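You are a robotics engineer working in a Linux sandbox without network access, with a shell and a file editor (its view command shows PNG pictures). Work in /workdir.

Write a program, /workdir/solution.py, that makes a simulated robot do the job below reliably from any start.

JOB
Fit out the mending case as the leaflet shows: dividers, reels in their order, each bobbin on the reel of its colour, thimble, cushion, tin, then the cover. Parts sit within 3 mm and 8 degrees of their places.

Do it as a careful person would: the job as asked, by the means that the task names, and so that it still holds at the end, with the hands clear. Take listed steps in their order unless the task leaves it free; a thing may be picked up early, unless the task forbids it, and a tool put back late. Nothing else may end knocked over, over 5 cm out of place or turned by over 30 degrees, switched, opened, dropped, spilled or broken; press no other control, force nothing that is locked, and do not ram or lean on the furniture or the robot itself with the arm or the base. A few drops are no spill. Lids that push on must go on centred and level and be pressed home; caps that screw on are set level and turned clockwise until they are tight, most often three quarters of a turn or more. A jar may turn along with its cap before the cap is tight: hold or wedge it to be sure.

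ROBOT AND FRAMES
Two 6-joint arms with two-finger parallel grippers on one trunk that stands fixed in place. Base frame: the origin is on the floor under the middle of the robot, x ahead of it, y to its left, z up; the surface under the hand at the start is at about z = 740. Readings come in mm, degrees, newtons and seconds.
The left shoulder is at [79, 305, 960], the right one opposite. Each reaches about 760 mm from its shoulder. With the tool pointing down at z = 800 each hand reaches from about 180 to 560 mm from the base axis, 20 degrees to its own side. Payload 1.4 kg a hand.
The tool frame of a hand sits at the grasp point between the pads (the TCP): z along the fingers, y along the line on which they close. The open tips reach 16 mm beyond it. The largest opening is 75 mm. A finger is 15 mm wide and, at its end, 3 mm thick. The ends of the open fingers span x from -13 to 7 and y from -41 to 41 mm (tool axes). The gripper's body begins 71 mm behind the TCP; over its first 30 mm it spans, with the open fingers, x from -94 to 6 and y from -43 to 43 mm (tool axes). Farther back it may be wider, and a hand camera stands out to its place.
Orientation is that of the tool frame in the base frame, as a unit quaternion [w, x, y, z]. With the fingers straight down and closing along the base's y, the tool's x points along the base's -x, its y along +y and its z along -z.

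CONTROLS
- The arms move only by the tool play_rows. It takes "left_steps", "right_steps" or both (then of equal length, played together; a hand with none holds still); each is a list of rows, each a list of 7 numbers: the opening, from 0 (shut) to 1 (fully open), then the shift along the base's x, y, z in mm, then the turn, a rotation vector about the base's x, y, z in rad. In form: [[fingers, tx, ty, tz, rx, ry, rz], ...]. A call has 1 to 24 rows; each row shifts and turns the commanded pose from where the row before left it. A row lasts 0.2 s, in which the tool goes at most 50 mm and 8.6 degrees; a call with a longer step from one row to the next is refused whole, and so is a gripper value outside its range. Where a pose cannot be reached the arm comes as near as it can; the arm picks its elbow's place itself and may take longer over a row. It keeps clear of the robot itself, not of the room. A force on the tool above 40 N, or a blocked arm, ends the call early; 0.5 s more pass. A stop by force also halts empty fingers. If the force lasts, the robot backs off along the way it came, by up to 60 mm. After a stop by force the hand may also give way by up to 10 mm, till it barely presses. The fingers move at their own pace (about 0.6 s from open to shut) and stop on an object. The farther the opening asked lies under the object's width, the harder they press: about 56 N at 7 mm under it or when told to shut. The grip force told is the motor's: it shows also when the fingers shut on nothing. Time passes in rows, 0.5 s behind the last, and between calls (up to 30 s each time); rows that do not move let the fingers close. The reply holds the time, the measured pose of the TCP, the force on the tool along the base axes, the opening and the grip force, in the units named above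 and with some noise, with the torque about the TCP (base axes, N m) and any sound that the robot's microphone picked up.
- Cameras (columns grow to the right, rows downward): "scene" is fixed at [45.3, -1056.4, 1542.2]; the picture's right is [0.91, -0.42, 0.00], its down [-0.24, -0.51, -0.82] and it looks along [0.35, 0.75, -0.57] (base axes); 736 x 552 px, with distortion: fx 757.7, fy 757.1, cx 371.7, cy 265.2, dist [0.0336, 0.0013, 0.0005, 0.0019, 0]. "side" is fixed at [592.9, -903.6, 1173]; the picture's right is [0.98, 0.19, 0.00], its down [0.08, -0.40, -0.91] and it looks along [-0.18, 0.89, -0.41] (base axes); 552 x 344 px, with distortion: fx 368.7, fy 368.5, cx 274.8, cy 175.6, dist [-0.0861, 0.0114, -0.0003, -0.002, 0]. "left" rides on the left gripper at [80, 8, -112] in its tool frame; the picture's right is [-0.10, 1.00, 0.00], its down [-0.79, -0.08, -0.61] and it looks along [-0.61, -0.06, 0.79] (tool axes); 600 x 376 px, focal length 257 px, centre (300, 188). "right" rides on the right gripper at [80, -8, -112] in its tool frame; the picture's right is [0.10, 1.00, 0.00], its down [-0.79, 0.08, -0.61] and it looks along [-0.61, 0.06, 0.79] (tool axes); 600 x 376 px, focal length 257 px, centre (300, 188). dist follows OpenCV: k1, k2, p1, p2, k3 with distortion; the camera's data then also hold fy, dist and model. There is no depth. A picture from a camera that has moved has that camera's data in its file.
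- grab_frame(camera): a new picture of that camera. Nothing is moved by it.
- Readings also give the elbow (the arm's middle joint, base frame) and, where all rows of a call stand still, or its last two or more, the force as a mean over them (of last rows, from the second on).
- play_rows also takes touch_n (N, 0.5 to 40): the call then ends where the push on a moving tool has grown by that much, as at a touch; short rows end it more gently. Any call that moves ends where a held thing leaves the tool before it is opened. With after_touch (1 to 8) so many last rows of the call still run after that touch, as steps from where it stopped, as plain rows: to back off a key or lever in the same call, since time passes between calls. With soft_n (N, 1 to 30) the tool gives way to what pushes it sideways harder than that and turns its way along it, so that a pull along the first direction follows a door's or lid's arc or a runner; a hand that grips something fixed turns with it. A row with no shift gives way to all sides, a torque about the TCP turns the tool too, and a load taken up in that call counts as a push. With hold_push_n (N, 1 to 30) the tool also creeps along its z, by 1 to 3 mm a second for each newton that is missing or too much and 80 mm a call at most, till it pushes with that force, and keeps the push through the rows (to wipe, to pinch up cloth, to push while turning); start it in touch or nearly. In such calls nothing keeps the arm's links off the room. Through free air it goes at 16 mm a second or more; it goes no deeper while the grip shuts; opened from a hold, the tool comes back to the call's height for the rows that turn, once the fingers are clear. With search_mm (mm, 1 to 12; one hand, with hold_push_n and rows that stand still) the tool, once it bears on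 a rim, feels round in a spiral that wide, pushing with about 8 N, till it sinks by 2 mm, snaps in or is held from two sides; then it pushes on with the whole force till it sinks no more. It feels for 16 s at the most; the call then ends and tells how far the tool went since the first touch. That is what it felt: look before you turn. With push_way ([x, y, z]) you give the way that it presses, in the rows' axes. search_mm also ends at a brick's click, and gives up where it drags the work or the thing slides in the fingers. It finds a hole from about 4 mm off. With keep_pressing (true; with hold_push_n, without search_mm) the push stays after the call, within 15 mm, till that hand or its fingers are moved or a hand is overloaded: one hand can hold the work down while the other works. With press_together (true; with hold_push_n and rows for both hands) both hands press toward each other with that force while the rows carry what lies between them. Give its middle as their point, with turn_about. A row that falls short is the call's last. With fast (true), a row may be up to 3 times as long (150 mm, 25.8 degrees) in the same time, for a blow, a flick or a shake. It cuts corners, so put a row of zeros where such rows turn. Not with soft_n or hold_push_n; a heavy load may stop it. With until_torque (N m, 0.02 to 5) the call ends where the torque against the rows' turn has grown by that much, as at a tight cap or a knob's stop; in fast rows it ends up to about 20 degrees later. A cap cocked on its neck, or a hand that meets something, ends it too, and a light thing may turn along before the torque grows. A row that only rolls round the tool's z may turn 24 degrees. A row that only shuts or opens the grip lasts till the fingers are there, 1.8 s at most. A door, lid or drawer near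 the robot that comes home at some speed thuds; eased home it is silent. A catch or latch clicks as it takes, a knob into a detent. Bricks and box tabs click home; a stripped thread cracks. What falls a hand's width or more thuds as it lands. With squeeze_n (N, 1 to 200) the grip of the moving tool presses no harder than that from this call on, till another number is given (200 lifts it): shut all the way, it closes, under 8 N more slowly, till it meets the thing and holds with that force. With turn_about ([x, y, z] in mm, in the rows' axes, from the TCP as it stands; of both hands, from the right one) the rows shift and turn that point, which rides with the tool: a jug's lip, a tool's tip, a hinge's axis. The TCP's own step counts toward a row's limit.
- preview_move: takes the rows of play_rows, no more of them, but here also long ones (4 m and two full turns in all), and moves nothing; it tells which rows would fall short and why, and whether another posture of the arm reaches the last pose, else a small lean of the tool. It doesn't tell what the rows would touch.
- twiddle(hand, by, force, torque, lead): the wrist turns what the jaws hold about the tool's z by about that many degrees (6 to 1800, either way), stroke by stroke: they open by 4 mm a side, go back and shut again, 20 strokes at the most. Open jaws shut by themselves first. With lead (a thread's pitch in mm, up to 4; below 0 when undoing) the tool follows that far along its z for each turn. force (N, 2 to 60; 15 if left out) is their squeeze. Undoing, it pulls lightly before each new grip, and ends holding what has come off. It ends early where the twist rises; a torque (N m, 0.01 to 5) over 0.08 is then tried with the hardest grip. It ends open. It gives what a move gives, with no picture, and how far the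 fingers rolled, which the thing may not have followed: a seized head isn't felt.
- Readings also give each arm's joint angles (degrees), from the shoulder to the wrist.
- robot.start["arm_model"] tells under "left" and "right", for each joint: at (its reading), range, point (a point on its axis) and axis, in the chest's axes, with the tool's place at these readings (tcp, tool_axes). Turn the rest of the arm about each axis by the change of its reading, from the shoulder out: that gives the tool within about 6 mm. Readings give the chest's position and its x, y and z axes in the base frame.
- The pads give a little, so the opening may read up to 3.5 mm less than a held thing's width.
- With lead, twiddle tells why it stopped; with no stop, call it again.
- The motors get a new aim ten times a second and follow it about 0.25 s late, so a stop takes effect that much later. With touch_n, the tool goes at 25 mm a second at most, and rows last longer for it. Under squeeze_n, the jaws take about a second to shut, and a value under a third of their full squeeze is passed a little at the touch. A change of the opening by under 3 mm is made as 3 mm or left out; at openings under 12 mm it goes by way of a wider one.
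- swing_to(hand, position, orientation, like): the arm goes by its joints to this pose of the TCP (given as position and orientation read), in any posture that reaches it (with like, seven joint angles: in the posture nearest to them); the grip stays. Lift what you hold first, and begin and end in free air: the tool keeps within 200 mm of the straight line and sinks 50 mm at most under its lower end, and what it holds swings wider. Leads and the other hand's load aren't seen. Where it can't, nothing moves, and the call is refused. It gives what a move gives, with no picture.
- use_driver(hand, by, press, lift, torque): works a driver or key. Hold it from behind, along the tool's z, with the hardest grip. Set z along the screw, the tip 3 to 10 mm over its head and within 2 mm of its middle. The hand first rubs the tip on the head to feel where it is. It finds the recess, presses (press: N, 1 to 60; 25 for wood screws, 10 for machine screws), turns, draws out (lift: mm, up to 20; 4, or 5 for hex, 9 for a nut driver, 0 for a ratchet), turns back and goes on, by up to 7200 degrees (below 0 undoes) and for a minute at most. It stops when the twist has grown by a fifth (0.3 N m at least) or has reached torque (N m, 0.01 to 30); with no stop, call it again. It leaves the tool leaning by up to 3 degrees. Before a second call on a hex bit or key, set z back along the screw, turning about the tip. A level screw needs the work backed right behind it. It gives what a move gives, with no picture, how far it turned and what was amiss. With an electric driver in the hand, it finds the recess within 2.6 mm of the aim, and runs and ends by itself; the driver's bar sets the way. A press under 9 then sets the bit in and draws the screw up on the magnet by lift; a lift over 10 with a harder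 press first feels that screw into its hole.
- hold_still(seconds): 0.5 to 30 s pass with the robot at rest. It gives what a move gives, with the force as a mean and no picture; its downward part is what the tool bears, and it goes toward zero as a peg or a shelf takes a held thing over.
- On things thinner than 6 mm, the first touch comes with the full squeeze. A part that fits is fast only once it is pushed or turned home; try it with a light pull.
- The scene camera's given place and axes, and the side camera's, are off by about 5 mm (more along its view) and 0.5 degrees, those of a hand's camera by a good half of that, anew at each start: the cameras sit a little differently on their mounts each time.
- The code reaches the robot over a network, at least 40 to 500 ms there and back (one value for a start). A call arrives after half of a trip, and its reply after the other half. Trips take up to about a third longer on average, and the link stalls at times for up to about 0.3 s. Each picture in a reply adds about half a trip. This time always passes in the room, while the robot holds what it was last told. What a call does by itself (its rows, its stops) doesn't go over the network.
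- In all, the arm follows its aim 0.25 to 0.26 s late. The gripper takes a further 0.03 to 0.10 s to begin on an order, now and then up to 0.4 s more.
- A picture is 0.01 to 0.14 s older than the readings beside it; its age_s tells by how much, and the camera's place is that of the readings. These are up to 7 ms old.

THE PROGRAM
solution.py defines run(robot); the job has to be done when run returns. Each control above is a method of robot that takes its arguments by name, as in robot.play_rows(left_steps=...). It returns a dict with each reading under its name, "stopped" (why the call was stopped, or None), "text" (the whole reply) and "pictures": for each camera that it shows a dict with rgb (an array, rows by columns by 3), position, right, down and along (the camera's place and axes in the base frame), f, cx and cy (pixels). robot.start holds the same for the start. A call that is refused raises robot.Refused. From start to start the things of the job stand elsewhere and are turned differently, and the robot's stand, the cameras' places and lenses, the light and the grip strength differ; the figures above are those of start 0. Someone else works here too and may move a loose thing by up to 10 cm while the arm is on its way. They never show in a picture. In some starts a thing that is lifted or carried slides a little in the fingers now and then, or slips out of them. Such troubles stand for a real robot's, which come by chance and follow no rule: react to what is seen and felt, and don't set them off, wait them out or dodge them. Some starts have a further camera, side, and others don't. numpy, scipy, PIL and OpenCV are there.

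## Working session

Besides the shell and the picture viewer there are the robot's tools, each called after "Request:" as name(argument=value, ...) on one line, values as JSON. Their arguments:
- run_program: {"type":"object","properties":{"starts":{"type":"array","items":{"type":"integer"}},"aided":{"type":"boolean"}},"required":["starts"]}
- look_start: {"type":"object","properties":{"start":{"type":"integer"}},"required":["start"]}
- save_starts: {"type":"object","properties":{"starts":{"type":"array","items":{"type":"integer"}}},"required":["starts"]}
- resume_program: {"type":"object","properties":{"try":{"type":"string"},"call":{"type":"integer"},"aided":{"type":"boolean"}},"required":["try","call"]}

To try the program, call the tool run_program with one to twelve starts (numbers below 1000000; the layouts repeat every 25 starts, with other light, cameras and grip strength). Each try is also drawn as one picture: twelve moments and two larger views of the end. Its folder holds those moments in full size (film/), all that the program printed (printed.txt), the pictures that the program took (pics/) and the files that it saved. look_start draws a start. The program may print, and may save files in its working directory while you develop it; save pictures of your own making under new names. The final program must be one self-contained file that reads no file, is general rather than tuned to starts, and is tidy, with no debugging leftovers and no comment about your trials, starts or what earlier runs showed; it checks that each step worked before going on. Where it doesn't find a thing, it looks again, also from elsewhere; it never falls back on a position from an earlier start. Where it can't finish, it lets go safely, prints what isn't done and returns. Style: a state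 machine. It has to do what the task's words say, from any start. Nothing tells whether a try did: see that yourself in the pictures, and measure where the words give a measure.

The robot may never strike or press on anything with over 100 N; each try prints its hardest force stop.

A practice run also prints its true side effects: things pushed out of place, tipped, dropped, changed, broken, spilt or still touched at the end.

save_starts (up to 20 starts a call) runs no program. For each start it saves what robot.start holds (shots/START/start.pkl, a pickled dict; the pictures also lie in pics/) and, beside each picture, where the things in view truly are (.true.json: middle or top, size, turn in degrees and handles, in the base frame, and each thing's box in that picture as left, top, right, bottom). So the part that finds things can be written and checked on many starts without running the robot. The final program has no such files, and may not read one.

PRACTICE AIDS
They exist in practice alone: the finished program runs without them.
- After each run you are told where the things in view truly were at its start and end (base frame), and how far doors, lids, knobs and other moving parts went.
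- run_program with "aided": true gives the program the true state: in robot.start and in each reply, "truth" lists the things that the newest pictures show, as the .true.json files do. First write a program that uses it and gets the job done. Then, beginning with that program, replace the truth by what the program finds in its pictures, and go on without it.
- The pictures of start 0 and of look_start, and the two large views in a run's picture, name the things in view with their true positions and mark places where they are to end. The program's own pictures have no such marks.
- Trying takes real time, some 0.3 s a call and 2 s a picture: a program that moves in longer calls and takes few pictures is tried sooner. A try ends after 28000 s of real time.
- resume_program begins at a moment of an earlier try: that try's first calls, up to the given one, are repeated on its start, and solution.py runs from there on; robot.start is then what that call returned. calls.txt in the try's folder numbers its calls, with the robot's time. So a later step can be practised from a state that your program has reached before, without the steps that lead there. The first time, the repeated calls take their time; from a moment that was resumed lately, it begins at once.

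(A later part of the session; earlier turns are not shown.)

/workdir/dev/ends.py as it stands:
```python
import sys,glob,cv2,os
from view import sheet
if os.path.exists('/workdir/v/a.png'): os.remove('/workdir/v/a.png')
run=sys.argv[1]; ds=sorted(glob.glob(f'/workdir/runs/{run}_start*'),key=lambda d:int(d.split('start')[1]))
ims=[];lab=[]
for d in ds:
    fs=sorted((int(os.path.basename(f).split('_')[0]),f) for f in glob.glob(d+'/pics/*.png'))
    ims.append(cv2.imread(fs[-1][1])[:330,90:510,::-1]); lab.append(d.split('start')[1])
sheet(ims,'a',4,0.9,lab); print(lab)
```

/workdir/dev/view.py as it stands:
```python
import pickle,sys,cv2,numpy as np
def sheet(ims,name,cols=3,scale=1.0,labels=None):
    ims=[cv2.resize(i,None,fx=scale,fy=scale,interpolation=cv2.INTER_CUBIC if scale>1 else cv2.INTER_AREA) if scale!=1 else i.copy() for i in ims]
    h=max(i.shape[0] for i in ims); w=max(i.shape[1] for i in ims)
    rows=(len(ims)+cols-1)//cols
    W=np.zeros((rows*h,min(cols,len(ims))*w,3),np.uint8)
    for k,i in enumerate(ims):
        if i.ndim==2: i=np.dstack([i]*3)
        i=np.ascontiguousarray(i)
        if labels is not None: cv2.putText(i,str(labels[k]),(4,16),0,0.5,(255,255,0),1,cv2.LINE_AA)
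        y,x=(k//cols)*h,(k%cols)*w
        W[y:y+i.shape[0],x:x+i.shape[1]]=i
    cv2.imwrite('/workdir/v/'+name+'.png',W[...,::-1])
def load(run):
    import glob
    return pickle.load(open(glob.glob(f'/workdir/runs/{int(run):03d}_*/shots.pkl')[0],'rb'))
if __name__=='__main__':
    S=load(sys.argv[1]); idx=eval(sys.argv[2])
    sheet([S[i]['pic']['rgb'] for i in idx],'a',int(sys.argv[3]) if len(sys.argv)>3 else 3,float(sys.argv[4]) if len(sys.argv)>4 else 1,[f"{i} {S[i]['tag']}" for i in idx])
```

Request:
run_program(starts=[229,254,156,157,158,159,160,161,162,163,164,165])

```text
start 229: the program ran to its end; ended at 534 s after 411 calls; force stops 0; side effects: mc short is still touched; picture: runs/047_start229/film.png
truly, at the start (base frame, mm): mending case middle [665.0, 64.0, 771.0], turned -33.0 degrees; long divider middle [551.0, 340.0, 758.0], turned -98.0 degrees; short divider middle [432.0, 358.0, 758.0], turned -98.0 degrees; short divider middle [472.0, 352.0, 758.0], turned -98.0 degrees; short divider middle [511.0, 346.0, 758.0], turned -98.0 degrees; red cotton reel middle [631.0, -191.0, 759.0], turned -146.0 degrees; red bobbin middle [534.0, -256.0, 746.0], turned -163.0 degrees; blue cotton reel middle [592.0, -301.0, 759.0], turned 93.0 degrees; blue bobbin middle [428.0, -140.0, 746.0], turned 64.0 degrees; green cotton reel middle [453.0, -288.0, 759.0], turned -54.0 degrees; green bobbin middle [699.0, -290.0, 746.0], turned -166.0 degrees; black cotton reel middle [470.0, -38.0, 759.0], turned -165.0 degrees; black bobbin middle [450.0, 102.0, 746.0], turned 116.0 degrees; thimble middle [620.0, -136.0, 751.0], turned -146.0 degrees; pin cushion middle [730.0, -137.0, 760.0], turned -78.0 degrees; button tin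 middle [507.0, -140.0, 763.0], turned 4.0 degrees
truly, at the end (base frame, mm): mending case middle [480.0, 2.0, 771.0], turned -78.0 degrees; long divider middle [481.0, 2.0, 760.0], turned 102.0 degrees; short divider middle [435.0, 357.0, 758.0], turned -98.0 degrees; short divider middle [474.0, 351.0, 758.0], turned -98.0 degrees; short divider middle [354.0, 57.0, 890.0], turned 151.0 degrees; red cotton reel middle [631.0, -191.0, 759.0], turned -146.0 degrees; red bobbin middle [534.0, -256.0, 746.0], turned -163.0 degrees; blue cotton reel middle [592.0, -301.0, 759.0], turned 93.0 degrees; blue bobbin middle [500.0, -278.0, 746.0], turned 34.0 degrees; green cotton reel middle [453.0, -288.0, 759.0], turned -54.0 degrees; green bobbin middle [699.0, -290.0, 746.0], turned -166.0 degrees; black cotton reel middle [459.0, -218.0, 759.0], turned 180.0 degrees; black bobbin middle [419.0, 218.0, 746.0], turned 132.0 degrees; thimble middle [576.0, -259.0, 751.0], turned 154.0 degrees; pin cushion middle [730.0, -137.0, 760.0], turned -78.0 degrees; button tin middle [637.0, -260.0, 763.0], turned -10.0 degrees
PULL_CASE: the case is not where it was
in place: long divider
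SEAT: the left hand was stopped: stopped in row 5 (left hand): the held thing left the tool; the commanded pose is now the measured one
PICK: the short divider 1 is not where it was
PICK: the short divider 1 is not where it was
PICK: the short divider 1 is not where it was
PLAN: no way was found to move the short divider 1
PLAN: no way was found to move the short divider 1
PLAN: no way was found to move the short divider 1
PLAN: no way was found to move the short divider 1
PLAN: no way was found to move the short divider 1
PLAN: no way was found to move the short divider 1
PLAN: no way was found to move the short divider 1
FINISH: no way was found to move the short divider 1
FINISH: no way was found to move the short divider 1
not done: short divider 1, short divider 2, short divider 3, red reel, blue reel, green reel, black reel, red bobbin, blue bobbin, green bobbin, black bobbin, thimble, cushion, tin, cover

start 254: the program ran to its end; ended at 1090 s after 928 calls; force stops 1, the hardest at 40 N; side effects: none; picture: runs/047_start254/film.png
truly, at the start (base frame, mm): mending case middle [665.0, 64.0, 771.0], turned -33.0 degrees; long divider middle [551.0, 340.0, 758.0], turned -98.0 degrees; short divider middle [432.0, 358.0, 758.0], turned -98.0 degrees; short divider middle [472.0, 352.0, 758.0], turned -98.0 degrees; short divider middle [511.0, 346.0, 758.0], turned -98.0 degrees; red cotton reel middle [631.0, -191.0, 759.0], turned -146.0 degrees; red bobbin middle [534.0, -256.0, 746.0], turned -163.0 degrees; blue cotton reel middle [592.0, -301.0, 759.0], turned 93.0 degrees; blue bobbin middle [428.0, -140.0, 746.0], turned 64.0 degrees; green cotton reel middle [453.0, -288.0, 759.0], turned -54.0 degrees; green bobbin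 middle [699.0, -290.0, 746.0], turned -166.0 degrees; black cotton reel middle [470.0, -38.0, 759.0], turned -165.0 degrees; black bobbin middle [450.0, 102.0, 746.0], turned 116.0 degrees; thimble middle [620.0, -136.0, 751.0], turned -146.0 degrees; pin cushion middle [730.0, -137.0, 760.0], turned -78.0 degrees; button tin middle [507.0, -140.0, 763.0], turned 4.0 degrees
truly, at the end (base frame, mm): mending case middle [488.0, 26.0, 771.0], turned -92.0 degrees; long divider middle [488.0, 26.0, 760.0], turned 88.0 degrees; short divider middle [487.0, -34.0, 760.0], turned 178.0 degrees; short divider middle [488.0, 26.0, 760.0], turned 178.0 degrees; short divider middle [490.0, 86.0, 760.0], turned 178.0 degrees; red cotton reel middle [524.0, 115.0, 767.0], turned -164.0 degrees; red bobbin middle [524.0, 115.0, 792.0], turned -119.0 degrees; blue cotton reel middle [522.0, 55.0, 767.0], turned 151.0 degrees; blue bobbin middle [522.0, 55.0, 792.0], turned 77.0 degrees; green cotton reel middle [520.0, -5.0, 767.0], turned -9.0 degrees; green bobbin middle [520.0, -5.0, 792.0], turned -135.0 degrees; black cotton reel middle [519.0, -64.0, 767.0], turned -138.0 degrees; black bobbin middle [519.0, -65.0, 792.0], turned 100.0 degrees; thimble middle [458.0, 118.0, 772.0], turned -117.0 degrees; pin cushion middle [456.0, 58.0, 768.0], turned -34.0 degrees; button tin middle [455.0, -3.0, 771.0], turned -13.0 degrees
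in place: long divider
in place: short divider 1
in place: short divider 2
in place: short divider 3
PICK: the left hand was stopped: stopped in row 3 (left hand): the force on the tool passed its limit at 40 N (the readings are from after the stop); the commanded pose is now the measured one
in place: red reel
in place: blue reel
PICK: the green reel is not where it was
in place: green reel
in place: black reel
in place: red bobbin
in place: blue bobbin
in place: green bobbin
in place: black bobbin
in place: thimble
in place: cushion
in place: tin
PICK: the cover is not where it was
in place: cover
the case is fitted out

start 156: the program ran to its end; ended at 928 s after 755 calls; force stops 0; side effects: none; picture: runs/047_start156/film.png
truly, at the start (base frame, mm): mending case middle [534.0, 111.0, 771.0], turned 4.0 degrees; long divider middle [534.0, 323.0, 758.0], turned -110.0 degrees; short divider middle [421.0, 363.0, 758.0], turned -110.0 degrees; short divider middle [458.0, 350.0, 758.0], turned -110.0 degrees; short divider middle [496.0, 336.0, 758.0], turned -110.0 degrees; red cotton reel middle [420.0, -134.0, 759.0], turned -155.0 degrees; red bobbin middle [566.0, -323.0, 746.0], turned -10.0 degrees; blue cotton reel middle [343.0, -93.0, 759.0], turned 60.0 degrees; blue bobbin middle [286.0, -41.0, 746.0], turned -71.0 degrees; green cotton reel middle [617.0, -298.0, 759.0], turned -134.0 degrees; green bobbin middle [475.0, -53.0, 746.0], turned 177.0 degrees; black cotton reel middle [422.0, -72.0, 759.0], turned -88.0 degrees; black bobbin middle [532.0, -201.0, 746.0], turned -96.0 degrees; thimble middle [322.0, 183.0, 751.0], turned -82.0 degrees; pin cushion middle [625.0, -201.0, 760.0], turned -8.0 degrees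; button tin middle [355.0, 134.0, 763.0], turned 27.0 degrees
truly, at the end (base frame, mm): mending case middle [448.0, 50.0, 771.0], turned 3.0 degrees; long divider middle [448.0, 50.0, 760.0], turned -177.0 degrees; short divider middle [508.0, 53.0, 760.0], turned 93.0 degrees; short divider middle [448.0, 50.0, 760.0], turned 93.0 degrees; short divider middle [388.0, 46.0, 760.0], turned 93.0 degrees; red cotton reel middle [356.0, 78.0, 767.0], turned -150.0 degrees; red bobbin middle [356.0, 78.0, 792.0], turned 20.0 degrees; blue cotton reel middle [416.0, 81.0, 767.0], turned 96.0 degrees; blue bobbin middle [416.0, 81.0, 792.0], turned -37.0 degrees; green cotton reel middle [476.0, 85.0, 767.0], turned -84.0 degrees; green bobbin middle [476.0, 85.0, 792.0], turned -163.0 degrees; black cotton reel middle [535.0, 88.0, 767.0], turned -69.0 degrees; black bobbin middle [536.0, 87.0, 792.0], turned -81.0 degrees; thimble middle [360.0, 12.0, 772.0], turned -93.0 degrees; pin cushion middle [420.0, 16.0, 768.0], turned -19.0 degrees; button tin middle [479.0, 19.0, 771.0], turned 32.0 degrees
in place: long divider
in place: short divider 1
in place: short divider 2
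in place: short divider 3
in place: red reel
in place: blue reel
in place: green reel
in place: black reel
in place: red bobbin
in place: blue bobbin
in place: green bobbin
in place: black bobbin
in place: thimble
in place: cushion
in place: tin
in place: cover
the case is fitted out

start 157: the program ran to its end; ended at 1036 s after 698 calls; force stops 0; side effects: none; picture: runs/047_start157/film.png
truly, at the start (base frame, mm): mending case middle [478.0, 118.0, 771.0], turned -17.0 degrees; long divider middle [395.0, 390.0, 758.0], turned -94.0 degrees; short divider middle [276.0, 398.0, 758.0], turned -94.0 degrees; short divider middle [316.0, 395.0, 758.0], turned -94.0 degrees; short divider middle [356.0, 393.0, 758.0], turned -94.0 degrees; red cotton reel middle [383.0, -280.0, 759.0], turned -137.0 degrees; red bobbin middle [596.0, -223.0, 746.0], turned 158.0 degrees; blue cotton reel middle [355.0, -141.0, 759.0], turned 121.0 degrees; blue bobbin middle [278.0, -19.0, 746.0], turned -128.0 degrees; green cotton reel middle [484.0, -234.0, 759.0], turned -26.0 degrees; green bobbin middle [388.0, -28.0, 746.0], turned 83.0 degrees; black cotton reel middle [495.0, -28.0, 759.0], turned 96.0 degrees; black bobbin middle [572.0, -132.0, 746.0], turned 46.0 degrees; thimble middle [536.0, -266.0, 751.0], turned -28.0 degrees; pin cushion middle [496.0, -131.0, 760.0], turned -44.0 degrees; button tin middle [409.0, -340.0, 763.0], turned -109.0 degrees
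truly, at the end (base frame, mm): mending case middle [393.0, 41.0, 771.0], turned -32.0 degrees; long divider middle [393.0, 41.0, 760.0], turned 148.0 degrees; short divider middle [444.0, 9.0, 760.0], turned 58.0 degrees; short divider middle [393.0, 40.0, 760.0], turned 58.0 degrees; short divider middle [342.0, 72.0, 760.0], turned 58.0 degrees; red cotton reel middle [334.0, 115.0, 767.0], turned -138.0 degrees; red bobbin middle [334.0, 116.0, 792.0], turned -158.0 degrees; blue cotton reel middle [385.0, 84.0, 767.0], turned 150.0 degrees; blue bobbin middle [385.0, 84.0, 792.0], turned -99.0 degrees; green cotton reel middle [436.0, 52.0, 767.0], turned -43.0 degrees; green bobbin middle [436.0, 53.0, 792.0], turned 66.0 degrees; black cotton reel middle [487.0, 21.0, 767.0], turned 79.0 degrees; black bobbin middle [487.0, 22.0, 792.0], turned 74.0 degrees; thimble middle [300.0, 59.0, 772.0], turned 31.0 degrees; pin cushion middle [351.0, 28.0, 768.0], turned -60.0 degrees; button tin middle [401.0, -3.0, 771.0], turned -110.0 degrees
in place: long divider
in place: short divider 1
in place: short divider 2
in place: short divider 3
in place: red reel
in place: blue reel
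in place: green reel
in place: black reel
in place: red bobbin
in place: blue bobbin
in place: green bobbin
in place: black bobbin
in place: thimble
in place: cushion
in place: tin
in place: cover
the case is fitted out

start 158: the program ran to its end; ended at 990 s after 814 calls; force stops 0; side effects: none; picture: runs/047_start158/film.png
truly, at the start (base frame, mm): mending case middle [618.0, 136.0, 771.0], turned 4.0 degrees; long divider middle [506.0, 367.0, 758.0], turned -95.0 degrees; short divider middle [386.0, 378.0, 758.0], turned -95.0 degrees; short divider middle [426.0, 374.0, 758.0], turned -95.0 degrees; short divider middle [466.0, 371.0, 758.0], turned -95.0 degrees; red cotton reel middle [442.0, -112.0, 759.0], turned -23.0 degrees; red bobbin middle [390.0, -263.0, 746.0], turned 155.0 degrees; blue cotton reel middle [408.0, -214.0, 759.0], turned -164.0 degrees; blue bobbin middle [469.0, -309.0, 746.0], turned 57.0 degrees; green cotton reel middle [462.0, -167.0, 759.0], turned -84.0 degrees; green bobbin middle [376.0, 5.0, 746.0], turned 78.0 degrees; black cotton reel middle [545.0, -41.0, 759.0], turned -32.0 degrees; black bobbin middle [658.0, -26.0, 746.0], turned -138.0 degrees; thimble middle [345.0, 166.0, 751.0], turned -174.0 degrees; pin cushion middle [738.0, -173.0, 760.0], turned -85.0 degrees; button tin middle [465.0, 9.0, 763.0], turned -165.0 degrees
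truly, at the end (base frame, mm): mending case middle [471.0, 78.0, 771.0], turned 18.0 degrees; long divider middle [471.0, 78.0, 760.0], turned -162.0 degrees; short divider middle [528.0, 96.0, 760.0], turned 108.0 degrees; short divider middle [471.0, 78.0, 760.0], turned 108.0 degrees; short divider middle [414.0, 59.0, 760.0], turned 108.0 degrees; red cotton reel middle [376.0, 81.0, 767.0], turned 9.0 degrees; red bobbin middle [376.0, 81.0, 792.0], turned -158.0 degrees; blue cotton reel middle [432.0, 100.0, 767.0], turned -162.0 degrees; blue bobbin middle [433.0, 100.0, 792.0], turned 102.0 degrees; green cotton reel middle [490.0, 118.0, 767.0], turned -53.0 degrees; green bobbin middle [489.0, 118.0, 792.0], turned 79.0 degrees; black cotton reel middle [546.0, 136.0, 767.0], turned -16.0 degrees; black bobbin middle [547.0, 136.0, 792.0], turned -104.0 degrees; thimble middle [396.0, 18.0, 772.0], turned 172.0 degrees; pin cushion middle [453.0, 38.0, 768.0], turned -54.0 degrees; button tin middle [509.0, 55.0, 771.0], turned -149.0 degrees
in place: long divider
in place: short divider 1
in place: short divider 2
in place: short divider 3
in place: red reel
in place: blue reel
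in place: green reel
in place: black reel
in place: red bobbin
in place: blue bobbin
in place: green bobbin
in place: black bobbin
in place: thimble
in place: cushion
in place: tin
in place: cover
the case is fitted out

start 159: the program ran to its end; ended at 908 s after 789 calls; force stops 0; side effects: none; picture: runs/047_start159/film.png
truly, at the start (base frame, mm): mending case middle [499.0, 97.0, 771.0], turned 5.0 degrees; long divider middle [433.0, 388.0, 758.0], turned -86.0 degrees; short divider middle [313.0, 380.0, 758.0], turned -86.0 degrees; short divider middle [353.0, 383.0, 758.0], turned -86.0 degrees; short divider middle [393.0, 385.0, 758.0], turned -86.0 degrees; red cotton reel middle [525.0, -192.0, 759.0], turned -134.0 degrees; red bobbin middle [317.0, 69.0, 746.0], turned -170.0 degrees; blue cotton reel middle [373.0, -77.0, 759.0], turned 84.0 degrees; blue bobbin middle [281.0, -332.0, 746.0], turned -178.0 degrees; green cotton reel middle [419.0, -228.0, 759.0], turned -31.0 degrees; green bobbin middle [581.0, -47.0, 746.0], turned -65.0 degrees; black cotton reel middle [481.0, -25.0, 759.0], turned 86.0 degrees; black bobbin middle [518.0, -358.0, 746.0], turned -107.0 degrees; thimble middle [281.0, 245.0, 751.0], turned -106.0 degrees; pin cushion middle [297.0, 141.0, 760.0], turned -145.0 degrees; button tin middle [425.0, -308.0, 763.0], turned 47.0 degrees
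truly, at the end (base frame, mm): mending case middle [416.0, -31.0, 771.0], turned 5.0 degrees; long divider middle [415.0, -32.0, 760.0], turned -175.0 degrees; short divider middle [476.0, -27.0, 760.0], turned 95.0 degrees; short divider middle [416.0, -32.0, 760.0], turned 95.0 degrees; short divider middle [356.0, -37.0, 760.0], turned 94.0 degrees; red cotton reel middle [324.0, -6.0, 767.0], turned -116.0 degrees; red bobbin middle [324.0, -6.0, 792.0], turned 179.0 degrees; blue cotton reel middle [384.0, -1.0, 767.0], turned 89.0 degrees; blue bobbin middle [383.0, -2.0, 792.0], turned -113.0 degrees; green cotton reel middle [443.0, 4.0, 767.0], turned -12.0 degrees; green bobbin middle [443.0, 4.0, 792.0], turned -59.0 degrees; black cotton reel middle [502.0, 9.0, 767.0], turned 60.0 degrees; black bobbin middle [504.0, 9.0, 792.0], turned -56.0 degrees; thimble middle [329.0, -72.0, 772.0], turned -116.0 degrees; pin cushion middle [388.0, -67.0, 768.0], turned -170.0 degrees; button tin middle [449.0, -62.0, 771.0], turned 81.0 degrees
in place: long divider
in place: short divider 1
in place: short divider 2
SEAT: the short divider 3 does not go in
in place: short divider 3
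in place: red reel
in place: blue reel
in place: green reel
in place: black reel
in place: red bobbin
in place: blue bobbin
in place: green bobbin
in place: black bobbin
in place: thimble
in place: cushion
in place: tin
in place: cover
the case is fitted out

start 160: the program ran to its end; ended at 563 s after 386 calls; force stops 0; side effects: none; picture: runs/047_start160/film.png
truly, at the start (base frame, mm): mending case middle [606.0, 48.0, 771.0], turned 102.0 degrees; long divider middle [516.0, 424.0, 758.0], turned -86.0 degrees; short divider middle [396.0, 415.0, 758.0], turned -86.0 degrees; short divider middle [436.0, 418.0, 758.0], turned -86.0 degrees; short divider middle [476.0, 421.0, 758.0], turned -86.0 degrees; red cotton reel middle [716.0, -219.0, 759.0], turned -140.0 degrees; red bobbin middle [645.0, -388.0, 746.0], turned -166.0 degrees; blue cotton reel middle [604.0, -230.0, 759.0], turned -7.0 degrees; blue bobbin middle [564.0, -165.0, 746.0], turned 130.0 degrees; green cotton reel middle [525.0, -333.0, 759.0], turned -1.0 degrees; green bobbin middle [582.0, -302.0, 746.0], turned -163.0 degrees; black cotton reel middle [486.0, -133.0, 759.0], turned 48.0 degrees; black bobbin middle [375.0, -387.0, 746.0], turned -59.0 degrees; thimble middle [559.0, -233.0, 751.0], turned -56.0 degrees; pin cushion middle [459.0, 79.0, 760.0], turned 143.0 degrees; button tin middle [394.0, -209.0, 763.0], turned -145.0 degrees
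truly, at the end (base frame, mm): mending case middle [443.0, 48.0, 771.0], turned 102.0 degrees; long divider middle [443.0, 48.0, 760.0], turned 102.0 degrees; short divider middle [431.0, 107.0, 760.0], turned -168.0 degrees; short divider middle [444.0, 48.0, 760.0], turned -168.0 degrees; short divider middle [456.0, -11.0, 760.0], turned -168.0 degrees; red cotton reel middle [433.0, -213.0, 754.0], turned -17.0 degrees; red bobbin middle [645.0, -388.0, 746.0], turned -166.0 degrees; blue cotton reel middle [604.0, -230.0, 759.0], turned -7.0 degrees; blue bobbin middle [564.0, -165.0, 746.0], turned 130.0 degrees; green cotton reel middle [525.0, -333.0, 759.0], turned -1.0 degrees; green bobbin middle [582.0, -302.0, 746.0], turned -163.0 degrees; black cotton reel middle [486.0, -133.0, 759.0], turned 48.0 degrees; black bobbin middle [375.0, -387.0, 746.0], turned -59.0 degrees; thimble middle [559.0, -233.0, 751.0], turned -56.0 degrees; pin cushion middle [403.0, 243.0, 760.0], turned 158.0 degrees; button tin middle [397.0, -210.0, 763.0], turned -145.0 degrees
in place: long divider
in place: short divider 1
in place: short divider 2
in place: short divider 3
SET_DOWN: the right hand was stopped: stopped in row 16 (right hand): the held thing left the tool; the commanded pose is now the measured one
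PLAN: no way was found to move the red reel
PLAN: no way was found to move the red reel
PLAN: no way was found to move the red reel
PLAN: no way was found to move the red reel
PLAN: no way was found to move the red reel
PLAN: no way was found to move the red reel
PLAN: no way was found to move the red reel
PLAN: no way was found to move the red reel
PLAN: no way was found to move the red reel
PLAN: no way was found to move the red reel
not done: red reel, blue reel, green reel, black reel, red bobbin, blue bobbin, green bobbin, black bobbin, thimble, cushion, tin, cover

start 161: the program ran to its end; ended at 1020 s after 791 calls; force stops 0; side effects: none; picture: runs/047_start161/film.png
truly, at the start (base frame, mm): mending case middle [621.0, -10.0, 771.0], turned 97.0 degrees; long divider middle [504.0, 316.0, 758.0], turned -95.0 degrees; short divider middle [385.0, 326.0, 758.0], turned -95.0 degrees; short divider middle [425.0, 323.0, 758.0], turned -95.0 degrees; short divider middle [464.0, 319.0, 758.0], turned -95.0 degrees; red cotton reel middle [502.0, -272.0, 759.0], turned 61.0 degrees; red bobbin middle [373.0, -33.0, 746.0], turned -85.0 degrees; blue cotton reel middle [492.0, -146.0, 759.0], turned -157.0 degrees; blue bobbin middle [572.0, -466.0, 746.0], turned -70.0 degrees; green cotton reel middle [536.0, -326.0, 759.0], turned 100.0 degrees; green bobbin middle [423.0, -334.0, 746.0], turned -31.0 degrees; black cotton reel middle [523.0, -217.0, 759.0], turned 59.0 degrees; black bobbin middle [492.0, -424.0, 746.0], turned 101.0 degrees; thimble middle [495.0, -8.0, 751.0], turned -28.0 degrees; pin cushion middle [389.0, -215.0, 760.0], turned -62.0 degrees; button tin middle [632.0, -211.0, 763.0], turned -105.0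 degrees
truly, at the end (base frame, mm): mending case middle [430.0, 0.0, 771.0], turned 97.0 degrees; long divider middle [430.0, 0.0, 760.0], turned 97.0 degrees; short divider middle [422.0, 60.0, 760.0], turned -173.0 degrees; short divider middle [430.0, 0.0, 760.0], turned -173.0 degrees; short divider middle [438.0, -59.0, 760.0], turned -173.0 degrees; red cotton reel middle [409.0, -94.0, 767.0], turned 154.0 degrees; red bobbin middle [409.0, -93.0, 792.0], turned -93.0 degrees; blue cotton reel middle [401.0, -33.0, 767.0], turned -103.0 degrees; blue bobbin middle [400.0, -33.0, 792.0], turned -18.0 degrees; green cotton reel middle [393.0, 26.0, 767.0], turned 167.0 degrees; green bobbin middle [393.0, 25.0, 792.0], turned 26.0 degrees; black cotton reel middle [386.0, 85.0, 767.0], turned 120.0 degrees; black bobbin middle [386.0, 85.0, 792.0], turned 172.0 degrees; thimble middle [474.0, -86.0, 772.0], turned -36.0 degrees; pin cushion middle [466.0, -25.0, 768.0], turned -9.0 degrees; button tin middle [459.0, 34.0, 771.0], turned -52.0 degrees
in place: long divider
in place: short divider 1
in place: short divider 2
in place: short divider 3
PICK: the red reel is not where it was
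in place: red reel
in place: blue reel
in place: green reel
in place: black reel
in place: red bobbin
in place: blue bobbin
in place: green bobbin
in place: black bobbin
in place: thimble
in place: cushion
in place: tin
in place: cover
the case is fitted out

start 162: the program ran to its end; ended at 934 s after 874 calls; force stops 0; side effects: none; picture: runs/047_start162/film.png
truly, at the start (base frame, mm): mending case middle [588.0, 84.0, 771.0], turned -81.0 degrees; long divider middle [516.0, 444.0, 758.0], turned -93.0 degrees; short divider middle [396.0, 452.0, 758.0], turned -93.0 degrees; short divider middle [436.0, 449.0, 758.0], turned -93.0 degrees; short divider middle [476.0, 447.0, 758.0], turned -93.0 degrees; red cotton reel middle [387.0, -260.0, 759.0], turned 162.0 degrees; red bobbin middle [565.0, -164.0, 746.0], turned 155.0 degrees; blue cotton reel middle [745.0, 190.0, 759.0], turned -96.0 degrees; blue bobbin middle [453.0, -11.0, 746.0], turned 153.0 degrees; green cotton reel middle [462.0, -283.0, 759.0], turned 102.0 degrees; green bobbin middle [495.0, -182.0, 746.0], turned -101.0 degrees; black cotton reel middle [613.0, -100.0, 759.0], turned 26.0 degrees; black bobbin middle [376.0, 14.0, 746.0], turned 41.0 degrees; thimble middle [426.0, -67.0, 751.0], turned -174.0 degrees; pin cushion middle [464.0, -359.0, 760.0], turned 37.0 degrees; button tin middle [499.0, -96.0, 763.0], turned -9.0 degrees
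truly, at the end (base frame, mm): mending case middle [449.0, 24.0, 771.0], turned -81.0 degrees; long divider middle [449.0, 24.0, 760.0], turned 99.0 degrees; short divider middle [458.0, -35.0, 760.0], turned -171.0 degrees; short divider middle [448.0, 25.0, 760.0], turned -171.0 degrees; short divider middle [439.0, 84.0, 760.0], turned -171.0 degrees; red cotton reel middle [468.0, 119.0, 767.0], turned -129.0 degrees; red bobbin middle [468.0, 119.0, 792.0], turned 178.0 degrees; blue cotton reel middle [476.0, 60.0, 767.0], turned -132.0 degrees; blue bobbin middle [476.0, 59.0, 792.0], turned 162.0 degrees; green cotton reel middle [486.0, -1.0, 767.0], turned 171.0 degrees; green bobbin middle [486.0, 0.0, 792.0], turned -78.0 degrees; black cotton reel middle [495.0, -59.0, 767.0], turned 64.0 degrees; black bobbin middle [496.0, -59.0, 792.0], turned 19.0 degrees; thimble middle [403.0, 109.0, 772.0], turned -151.0 degrees; pin cushion middle [411.0, 49.0, 768.0], turned 120.0 degrees; button tin middle [421.0, -10.0, 771.0], turned 30.0 degrees
SEAT: the long divider does not go in
in place: long divider
in place: short divider 1
in place: short divider 2
in place: short divider 3
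in place: red reel
in place: blue reel
in place: green reel
in place: black reel
in place: red bobbin
in place: blue bobbin
in place: green bobbin
in place: black bobbin
in place: thimble
in place: cushion
in place: tin
in place: cover
the case is fitted out

start 163: the program ran to its end; ended at 1130 s after 824 calls; force stops 0; side effects: none; picture: runs/047_start163/film.png
truly, at the start (base frame, mm): mending case middle [489.0, 109.0, 771.0], turned -5.0 degrees; long divider middle [480.0, 472.0, 758.0], turned -86.0 degrees; short divider middle [360.0, 464.0, 758.0], turned -86.0 degrees; short divider middle [400.0, 467.0, 758.0], turned -86.0 degrees; short divider middle [440.0, 469.0, 758.0], turned -86.0 degrees; red cotton reel middle [555.0, -157.0, 759.0], turned 158.0 degrees; red bobbin middle [439.0, -58.0, 746.0], turned -107.0 degrees; blue cotton reel middle [650.0, -31.0, 759.0], turned 90.0 degrees; blue bobbin middle [532.0, -228.0, 746.0], turned -125.0 degrees; green cotton reel middle [722.0, -231.0, 759.0], turned -137.0 degrees; green bobbin middle [552.0, -39.0, 746.0], turned -83.0 degrees; black cotton reel middle [311.0, 79.0, 759.0], turned -82.0 degrees; black bobbin middle [426.0, -5.0, 746.0], turned 91.0 degrees; thimble middle [443.0, 299.0, 751.0], turned -35.0 degrees; pin cushion middle [571.0, -356.0, 760.0], turned 40.0 degrees; button tin middle [334.0, -269.0, 763.0], turned 76.0 degrees
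truly, at the end (base frame, mm): mending case middle [428.0, 54.0, 771.0], turned 11.0 degrees; long divider middle [428.0, 54.0, 760.0], turned -169.0 degrees; short divider middle [487.0, 65.0, 760.0], turned 101.0 degrees; short divider middle [428.0, 54.0, 760.0], turned 101.0 degrees; short divider middle [369.0, 43.0, 760.0], turned 101.0 degrees; red cotton reel middle [334.0, 70.0, 767.0], turned -175.0 degrees; red bobbin middle [334.0, 70.0, 792.0], turned -80.0 degrees; blue cotton reel middle [393.0, 80.0, 767.0], turned 101.0 degrees; blue bobbin middle [393.0, 81.0, 792.0], turned -83.0 degrees; green cotton reel middle [452.0, 92.0, 767.0], turned -96.0 degrees; green bobbin middle [452.0, 93.0, 792.0], turned -72.0 degrees; black cotton reel middle [510.0, 103.0, 767.0], turned -55.0 degrees; black bobbin middle [511.0, 103.0, 792.0], turned 117.0 degrees; thimble middle [346.0, 5.0, 772.0], turned -83.0 degrees; pin cushion middle [406.0, 17.0, 768.0], turned 81.0 degrees; button tin middle [464.0, 27.0, 771.0], turned 118.0 degrees
in place: long divider
in place: short divider 1
in place: short divider 2
in place: short divider 3
in place: red reel
in place: blue reel
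in place: green reel
in place: black reel
in place: red bobbin
in place: blue bobbin
in place: green bobbin
in place: black bobbin
in place: thimble
in place: cushion
in place: tin
in place: cover
the case is fitted out

start 164: the program ran to its end; ended at 820 s after 728 calls; force stops 0; side effects: none; picture: runs/047_start164/film.png
truly, at the start (base frame, mm): mending case middle [566.0, 100.0, 771.0], turned 130.0 degrees; long divider middle [470.0, 437.0, 758.0], turned -71.0 degrees; short divider middle [356.0, 398.0, 758.0], turned -71.0 degrees; short divider middle [394.0, 411.0, 758.0], turned -71.0 degrees; short divider middle [432.0, 424.0, 758.0], turned -71.0 degrees; red cotton reel middle [319.0, 23.0, 759.0], turned -18.0 degrees; red bobbin middle [635.0, -153.0, 746.0], turned 95.0 degrees; blue cotton reel middle [570.0, -348.0, 759.0], turned -134.0 degrees; blue bobbin middle [431.0, -273.0, 746.0], turned 150.0 degrees; green cotton reel middle [567.0, -215.0, 759.0], turned 75.0 degrees; green bobbin middle [358.0, -104.0, 746.0], turned -169.0 degrees; black cotton reel middle [472.0, -355.0, 759.0], turned 60.0 degrees; black bobbin middle [346.0, -286.0, 746.0], turned 69.0 degrees; thimble middle [597.0, -296.0, 751.0], turned 71.0 degrees; pin cushion middle [657.0, -260.0, 760.0], turned 132.0 degrees; button tin middle [457.0, -208.0, 763.0], turned 121.0 degrees
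truly, at the end (base frame, mm): mending case middle [454.0, 24.0, 771.0], turned 116.0 degrees; long divider middle [454.0, 24.0, 760.0], turned -64.0 degrees; short divider middle [428.0, 79.0, 760.0], turned -154.0 degrees; short divider middle [454.0, 24.0, 760.0], turned -155.0 degrees; short divider middle [480.0, -29.0, 760.0], turned -155.0 degrees; red cotton reel middle [463.0, -71.0, 767.0], turned 25.0 degrees; red bobbin middle [463.0, -71.0, 792.0], turned 106.0 degrees; blue cotton reel middle [437.0, -17.0, 767.0], turned -48.0 degrees; blue bobbin middle [437.0, -17.0, 792.0], turned -157.0 degrees; green cotton reel middle [411.0, 37.0, 767.0], turned 145.0 degrees; green bobbin middle [410.0, 37.0, 792.0], turned -158.0 degrees; black cotton reel middle [385.0, 90.0, 767.0], turned 161.0 degrees; black bobbin middle [385.0, 92.0, 792.0], turned 120.0 degrees; thimble middle [523.0, -42.0, 772.0], turned 97.0 degrees; pin cushion middle [497.0, 12.0, 768.0], turned -142.0 degrees; button tin middle [471.0, 66.0, 771.0], turned -168.0 degrees
in place: long divider
in place: short divider 1
in place: short divider 2
in place: short divider 3
in place: red reel
in place: blue reel
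in place: green reel
in place: black reel
in place: red bobbin
in place: blue bobbin
in place: green bobbin
in place: black bobbin
in place: thimble
in place: cushion
in place: tin
in place: cover
the case is fitted out

start 165: the program ran to its end; ended at 886 s after 814 calls; force stops 0; side effects: none; picture: runs/047_start165/film.png
truly, at the start (base frame, mm): mending case middle [516.0, 144.0, 771.0], turned 23.0 degrees; long divider middle [537.0, 418.0, 758.0], turned -101.0 degrees; short divider middle [420.0, 442.0, 758.0], turned -101.0 degrees; short divider middle [459.0, 434.0, 758.0], turned -101.0 degrees; short divider middle [498.0, 426.0, 758.0], turned -101.0 degrees; red cotton reel middle [505.0, -90.0, 759.0], turned 162.0 degrees; red bobbin middle [577.0, -56.0, 746.0], turned -178.0 degrees; blue cotton reel middle [661.0, -47.0, 759.0], turned 119.0 degrees; blue bobbin middle [596.0, -167.0, 746.0], turned -159.0 degrees; green cotton reel middle [539.0, -411.0, 759.0], turned 102.0 degrees; green bobbin middle [526.0, -247.0, 746.0], turned 2.0 degrees; black cotton reel middle [475.0, -254.0, 759.0], turned 108.0 degrees; black bobbin middle [761.0, -250.0, 746.0], turned -35.0 degrees; thimble middle [466.0, -18.0, 751.0], turned -163.0 degrees; pin cushion middle [403.0, -245.0, 760.0], turned -4.0 degrees; button tin middle [375.0, -351.0, 763.0], turned 110.0 degrees
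truly, at the end (base frame, mm): mending case middle [487.0, 41.0, 771.0], turned 38.0 degrees; long divider middle [487.0, 41.0, 760.0], turned -142.0 degrees; short divider middle [535.0, 78.0, 760.0], turned 128.0 degrees; short divider middle [487.0, 40.0, 760.0], turned 128.0 degrees; short divider middle [440.0, 3.0, 760.0], turned 128.0 degrees; red cotton reel middle [396.0, 12.0, 767.0], turned 169.0 degrees; red bobbin middle [396.0, 11.0, 792.0], turned -171.0 degrees; blue cotton reel middle [444.0, 48.0, 767.0], turned 141.0 degrees; blue bobbin middle [444.0, 48.0, 792.0], turned -136.0 degrees; green cotton reel middle [491.0, 86.0, 767.0], turned 155.0 degrees; green bobbin middle [491.0, 85.0, 792.0], turned 39.0 degrees; black cotton reel middle [538.0, 122.0, 767.0], turned -170.0 degrees; black bobbin middle [538.0, 122.0, 792.0], turned -13.0 degrees; thimble middle [438.0, -40.0, 772.0], turned -156.0 degrees; pin cushion middle [484.0, -4.0, 768.0], turned 18.0 degrees; button tin middle [531.0, 33.0, 771.0], turned 162.0 degrees
in place: long divider
in place: short divider 1
in place: short divider 2
SEAT: the short divider 3 does not go in
in place: short divider 3
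in place: red reel
in place: blue reel
in place: green reel
in place: black reel
in place: red bobbin
in place: blue bobbin
in place: green bobbin
in place: black bobbin
in place: thimble
in place: cushion
in place: tin
in place: cover
the case is fitted out
```

```bash
cd /workdir/dev; cmp ../solution.py old/solution_047.py && echo same; cat > ends/047.txt <<'E'
254 488 26 -92 524 115 524 115 522 55 522 55 520 -5 520 -5 519 -64 519 -65 458 118 456 58 455 -3
156 448 50 3 356 78 356 78 416 81 416 81 476 85 476 85 535 88 536 87 360 12 420 16 479 19
157 393 41 -32 334 115 334 116 385 84 385 84 436 52 436 53 487 21 487 22 300 59 351 28 401 -3
158 471 78 18 376 81 376 81 432 100 433 100 490 118 489 118 546 136 547 136 396 18 453 38 509 55
159 416 -31 5 324 -6 324 -6 384 -1 383 -2 443 4 443 4 502 9 504 9 329 -72 388 -67 449 -62
161 430 0 97 409 -94 409 -93 401 -33 400 -33 393 26 393 25 386 85 386 85 474 -86 466 -25 459 34
162 449 24 -81 468 119 468 119 476 60 476 59 486 -1 486 0 495 -59 496 -59 403 109 411 49 421 -10
163 428 54 11 334 70 334 70 393 80 393 81 452 92 452 93 510 103 511 103 346 5 406 17 464 27
164 454 24 116 463 -71 463 -71 437 -17 437 -17 411 37 410 37 385 90 385 92 523 -42 497 12 471 66
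165 487 41 38 396 12 396 11 444 48 444 48 491 86 491 85 538 122 538 122 438 -40 484 -4 531 33
E
timeout 200 python verify.py 047; python ends.py 047; ls ../runs/047_start229/pics | tail -60 | tr '\n' ' '; echo; ls ../runs/047_start160/pics | tail -60 | tr '\n' ' '
```

```text
same
254 worst part 1.6 mm case 0.93 cover 0.85 turn/shift [ 0.8 -0.1  0.1  0.9 -0.5 -0.4]
156 worst part 1.2 mm case 0.96 cover 0.93 turn/shift [ 0.7  0.1 -0.  -0.5 -1.3 -0. ]
157 worst part 1.9 mm case 0.84 cover 0.77 turn/shift [-0.3  0.6 -0.2  1.5  1.   0. ]
158 worst part 1.3 mm case 0.81 cover 0.88 turn/shift [ 0.4  0.1  0.4 -0.2  0.9  0.4]
159 worst part 1.4 mm case 0.83 cover 0.87 turn/shift [-0.3  0.1  0.1  0.4  0.3 -0.2]
161 worst part 1.2 mm case 0.88 cover 0.90 turn/shift [-0.7  0.2 -0.3  0.4  0.5 -0.1]
162 worst part 1.5 mm case 0.92 cover 0.89 turn/shift [ 1.  -0.6 -0.5 -1.2 -0.6 -0.4]
163 worst part 1.6 mm case 0.83 cover 0.96 turn/shift [ 0.1  0.1 -0.3 -0.3  0.7 -0.1]
164 worst part 1.6 mm case 0.83 cover 0.88 turn/shift [-0.7  0.1 -0.1  0.9  0.3 -0.5]
['156', '157', '158', '159', '160', '161', '162', '163', '164', '165', '229', '254']
344_left.json 344_left.png 348_left.json 348_left.png 352_left.json 352_left.png 359_left.json 359_left.png 365_left.json 365_left.png 368_left.json 368_left.png 373_left.json 373_left.png 375_left.json 375_left.png 378_left.json 378_left.png 380_left.json 380_left.png 384_left.json 384_left.png 387_left.json 387_left.png 392_left.json 392_left.png 394_left.json 394_left.png 397_left.json 397_left.png 399_left.json 399_left.png 403_left.json 403_left.png 406_left.json 406_left.png 410_left.json 410_left.png 412_left.json 412_left.png 416_left.json 416_left.png 418_left.json 418_left.png 422_left.json 422_left.png 425_left.json 425_left.png 429_left.json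 429_left.png 431_left.json 431_left.png 434_left.json 434_left.png 441_left.json 441_left.png 446_right.json 446_right.png 449_right.json 449_right.png 
316_left.json 316_left.png 319_left.json 319_left.png 322_left.json 322_left.png 328_left.json 328_left.png 335_left.json 335_left.png 338_left.json 338_left.png 341_left.json 341_left.png 347_right.json 347_right.png 350_right.json 350_right.png 357_right.json 357_right.png 364_right.json 364_right.png 367_right.json 367_right.png 370_right.json 370_right.png 374_right.json 374_right.png 377_right.json 377_right.png 380_right.json 380_right.png 384_right.json 384_right.png 387_right.json 387_right.png 390_right.json 390_right.png 394_right.json 394_right.png 397_right.json 397_right.png 400_right.json 400_right.png 404_right.json 404_right.png 407_right.json 407_right.png 410_right.json 410_right.png 413_right.json 413_right.png 417_right.json 417_right.png 420_right.json 420_right.png 423_right.json 423_right.png 426_right.json 426_right.png numpy/_core/fromnumeric.py:3860: RuntimeWarning: Mean of empty slice.
  return _methods._mean(a, axis=axis, dtype=dtype,
numpy/_core/_methods.py:136: RuntimeWarning: invalid value encountered in divide
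  ret = um.true_divide(
numpy/linalg/_linalg.py:2431: RuntimeWarning: invalid value encountered in det
  r = _umath_linalg.det(a, signature=signature)
Traceback (most recent call last):
  File "/workdir/dev/verify.py", line 21, in <module>
    fits=[b.case.fit(pic,C@from_twist(rng.normal(size=6)*(1.5,1.5,2,10,10,6)),oth,(20,12,8,4,2),(4,4,4,20,20,15)) for _ in range(60)]
          ~~~~~~~~~~^^^^^^^^^^^^^^^^^^^^^^^^^^^^^^^^^^^^^^^^^^^^^^^^^^^^^^^^^^^^^^^^^^^^^^^^^^^^^^^^^^^^^^^^^^^^^
  File "/workdir/dev/src/47_things.py", line 50, in fit
    return Fit(picture, self.model, guess, spread or self.spread, reaches, others, pivot)
  File "/workdir/dev/src/20_vision.py", line 220, in __init__
    pull = slope.T @ (weight * error) + prior @ to_twist(inv(guess) @ self.pose)
                                                ~~~~~~~~^^^^^^^^^^^^^^^^^^^^^^^^
  File "/workdir/dev/src/10_geometry.py", line 65, in to_twist
    angles = Rotation.from_matrix(frame[..., :3, :3]).as_rotvec(degrees=True)
             ~~~~~~~~~~~~~~~~~~~~^^^^^^^^^^^^^^^^^^^^
  File "scipy/spatial/transform/_rotation.pyx", line 1159, in scipy.spatial.transform._rotation.Rotation.from_matrix
numpy.linalg.LinAlgError: SVD did not converge
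```

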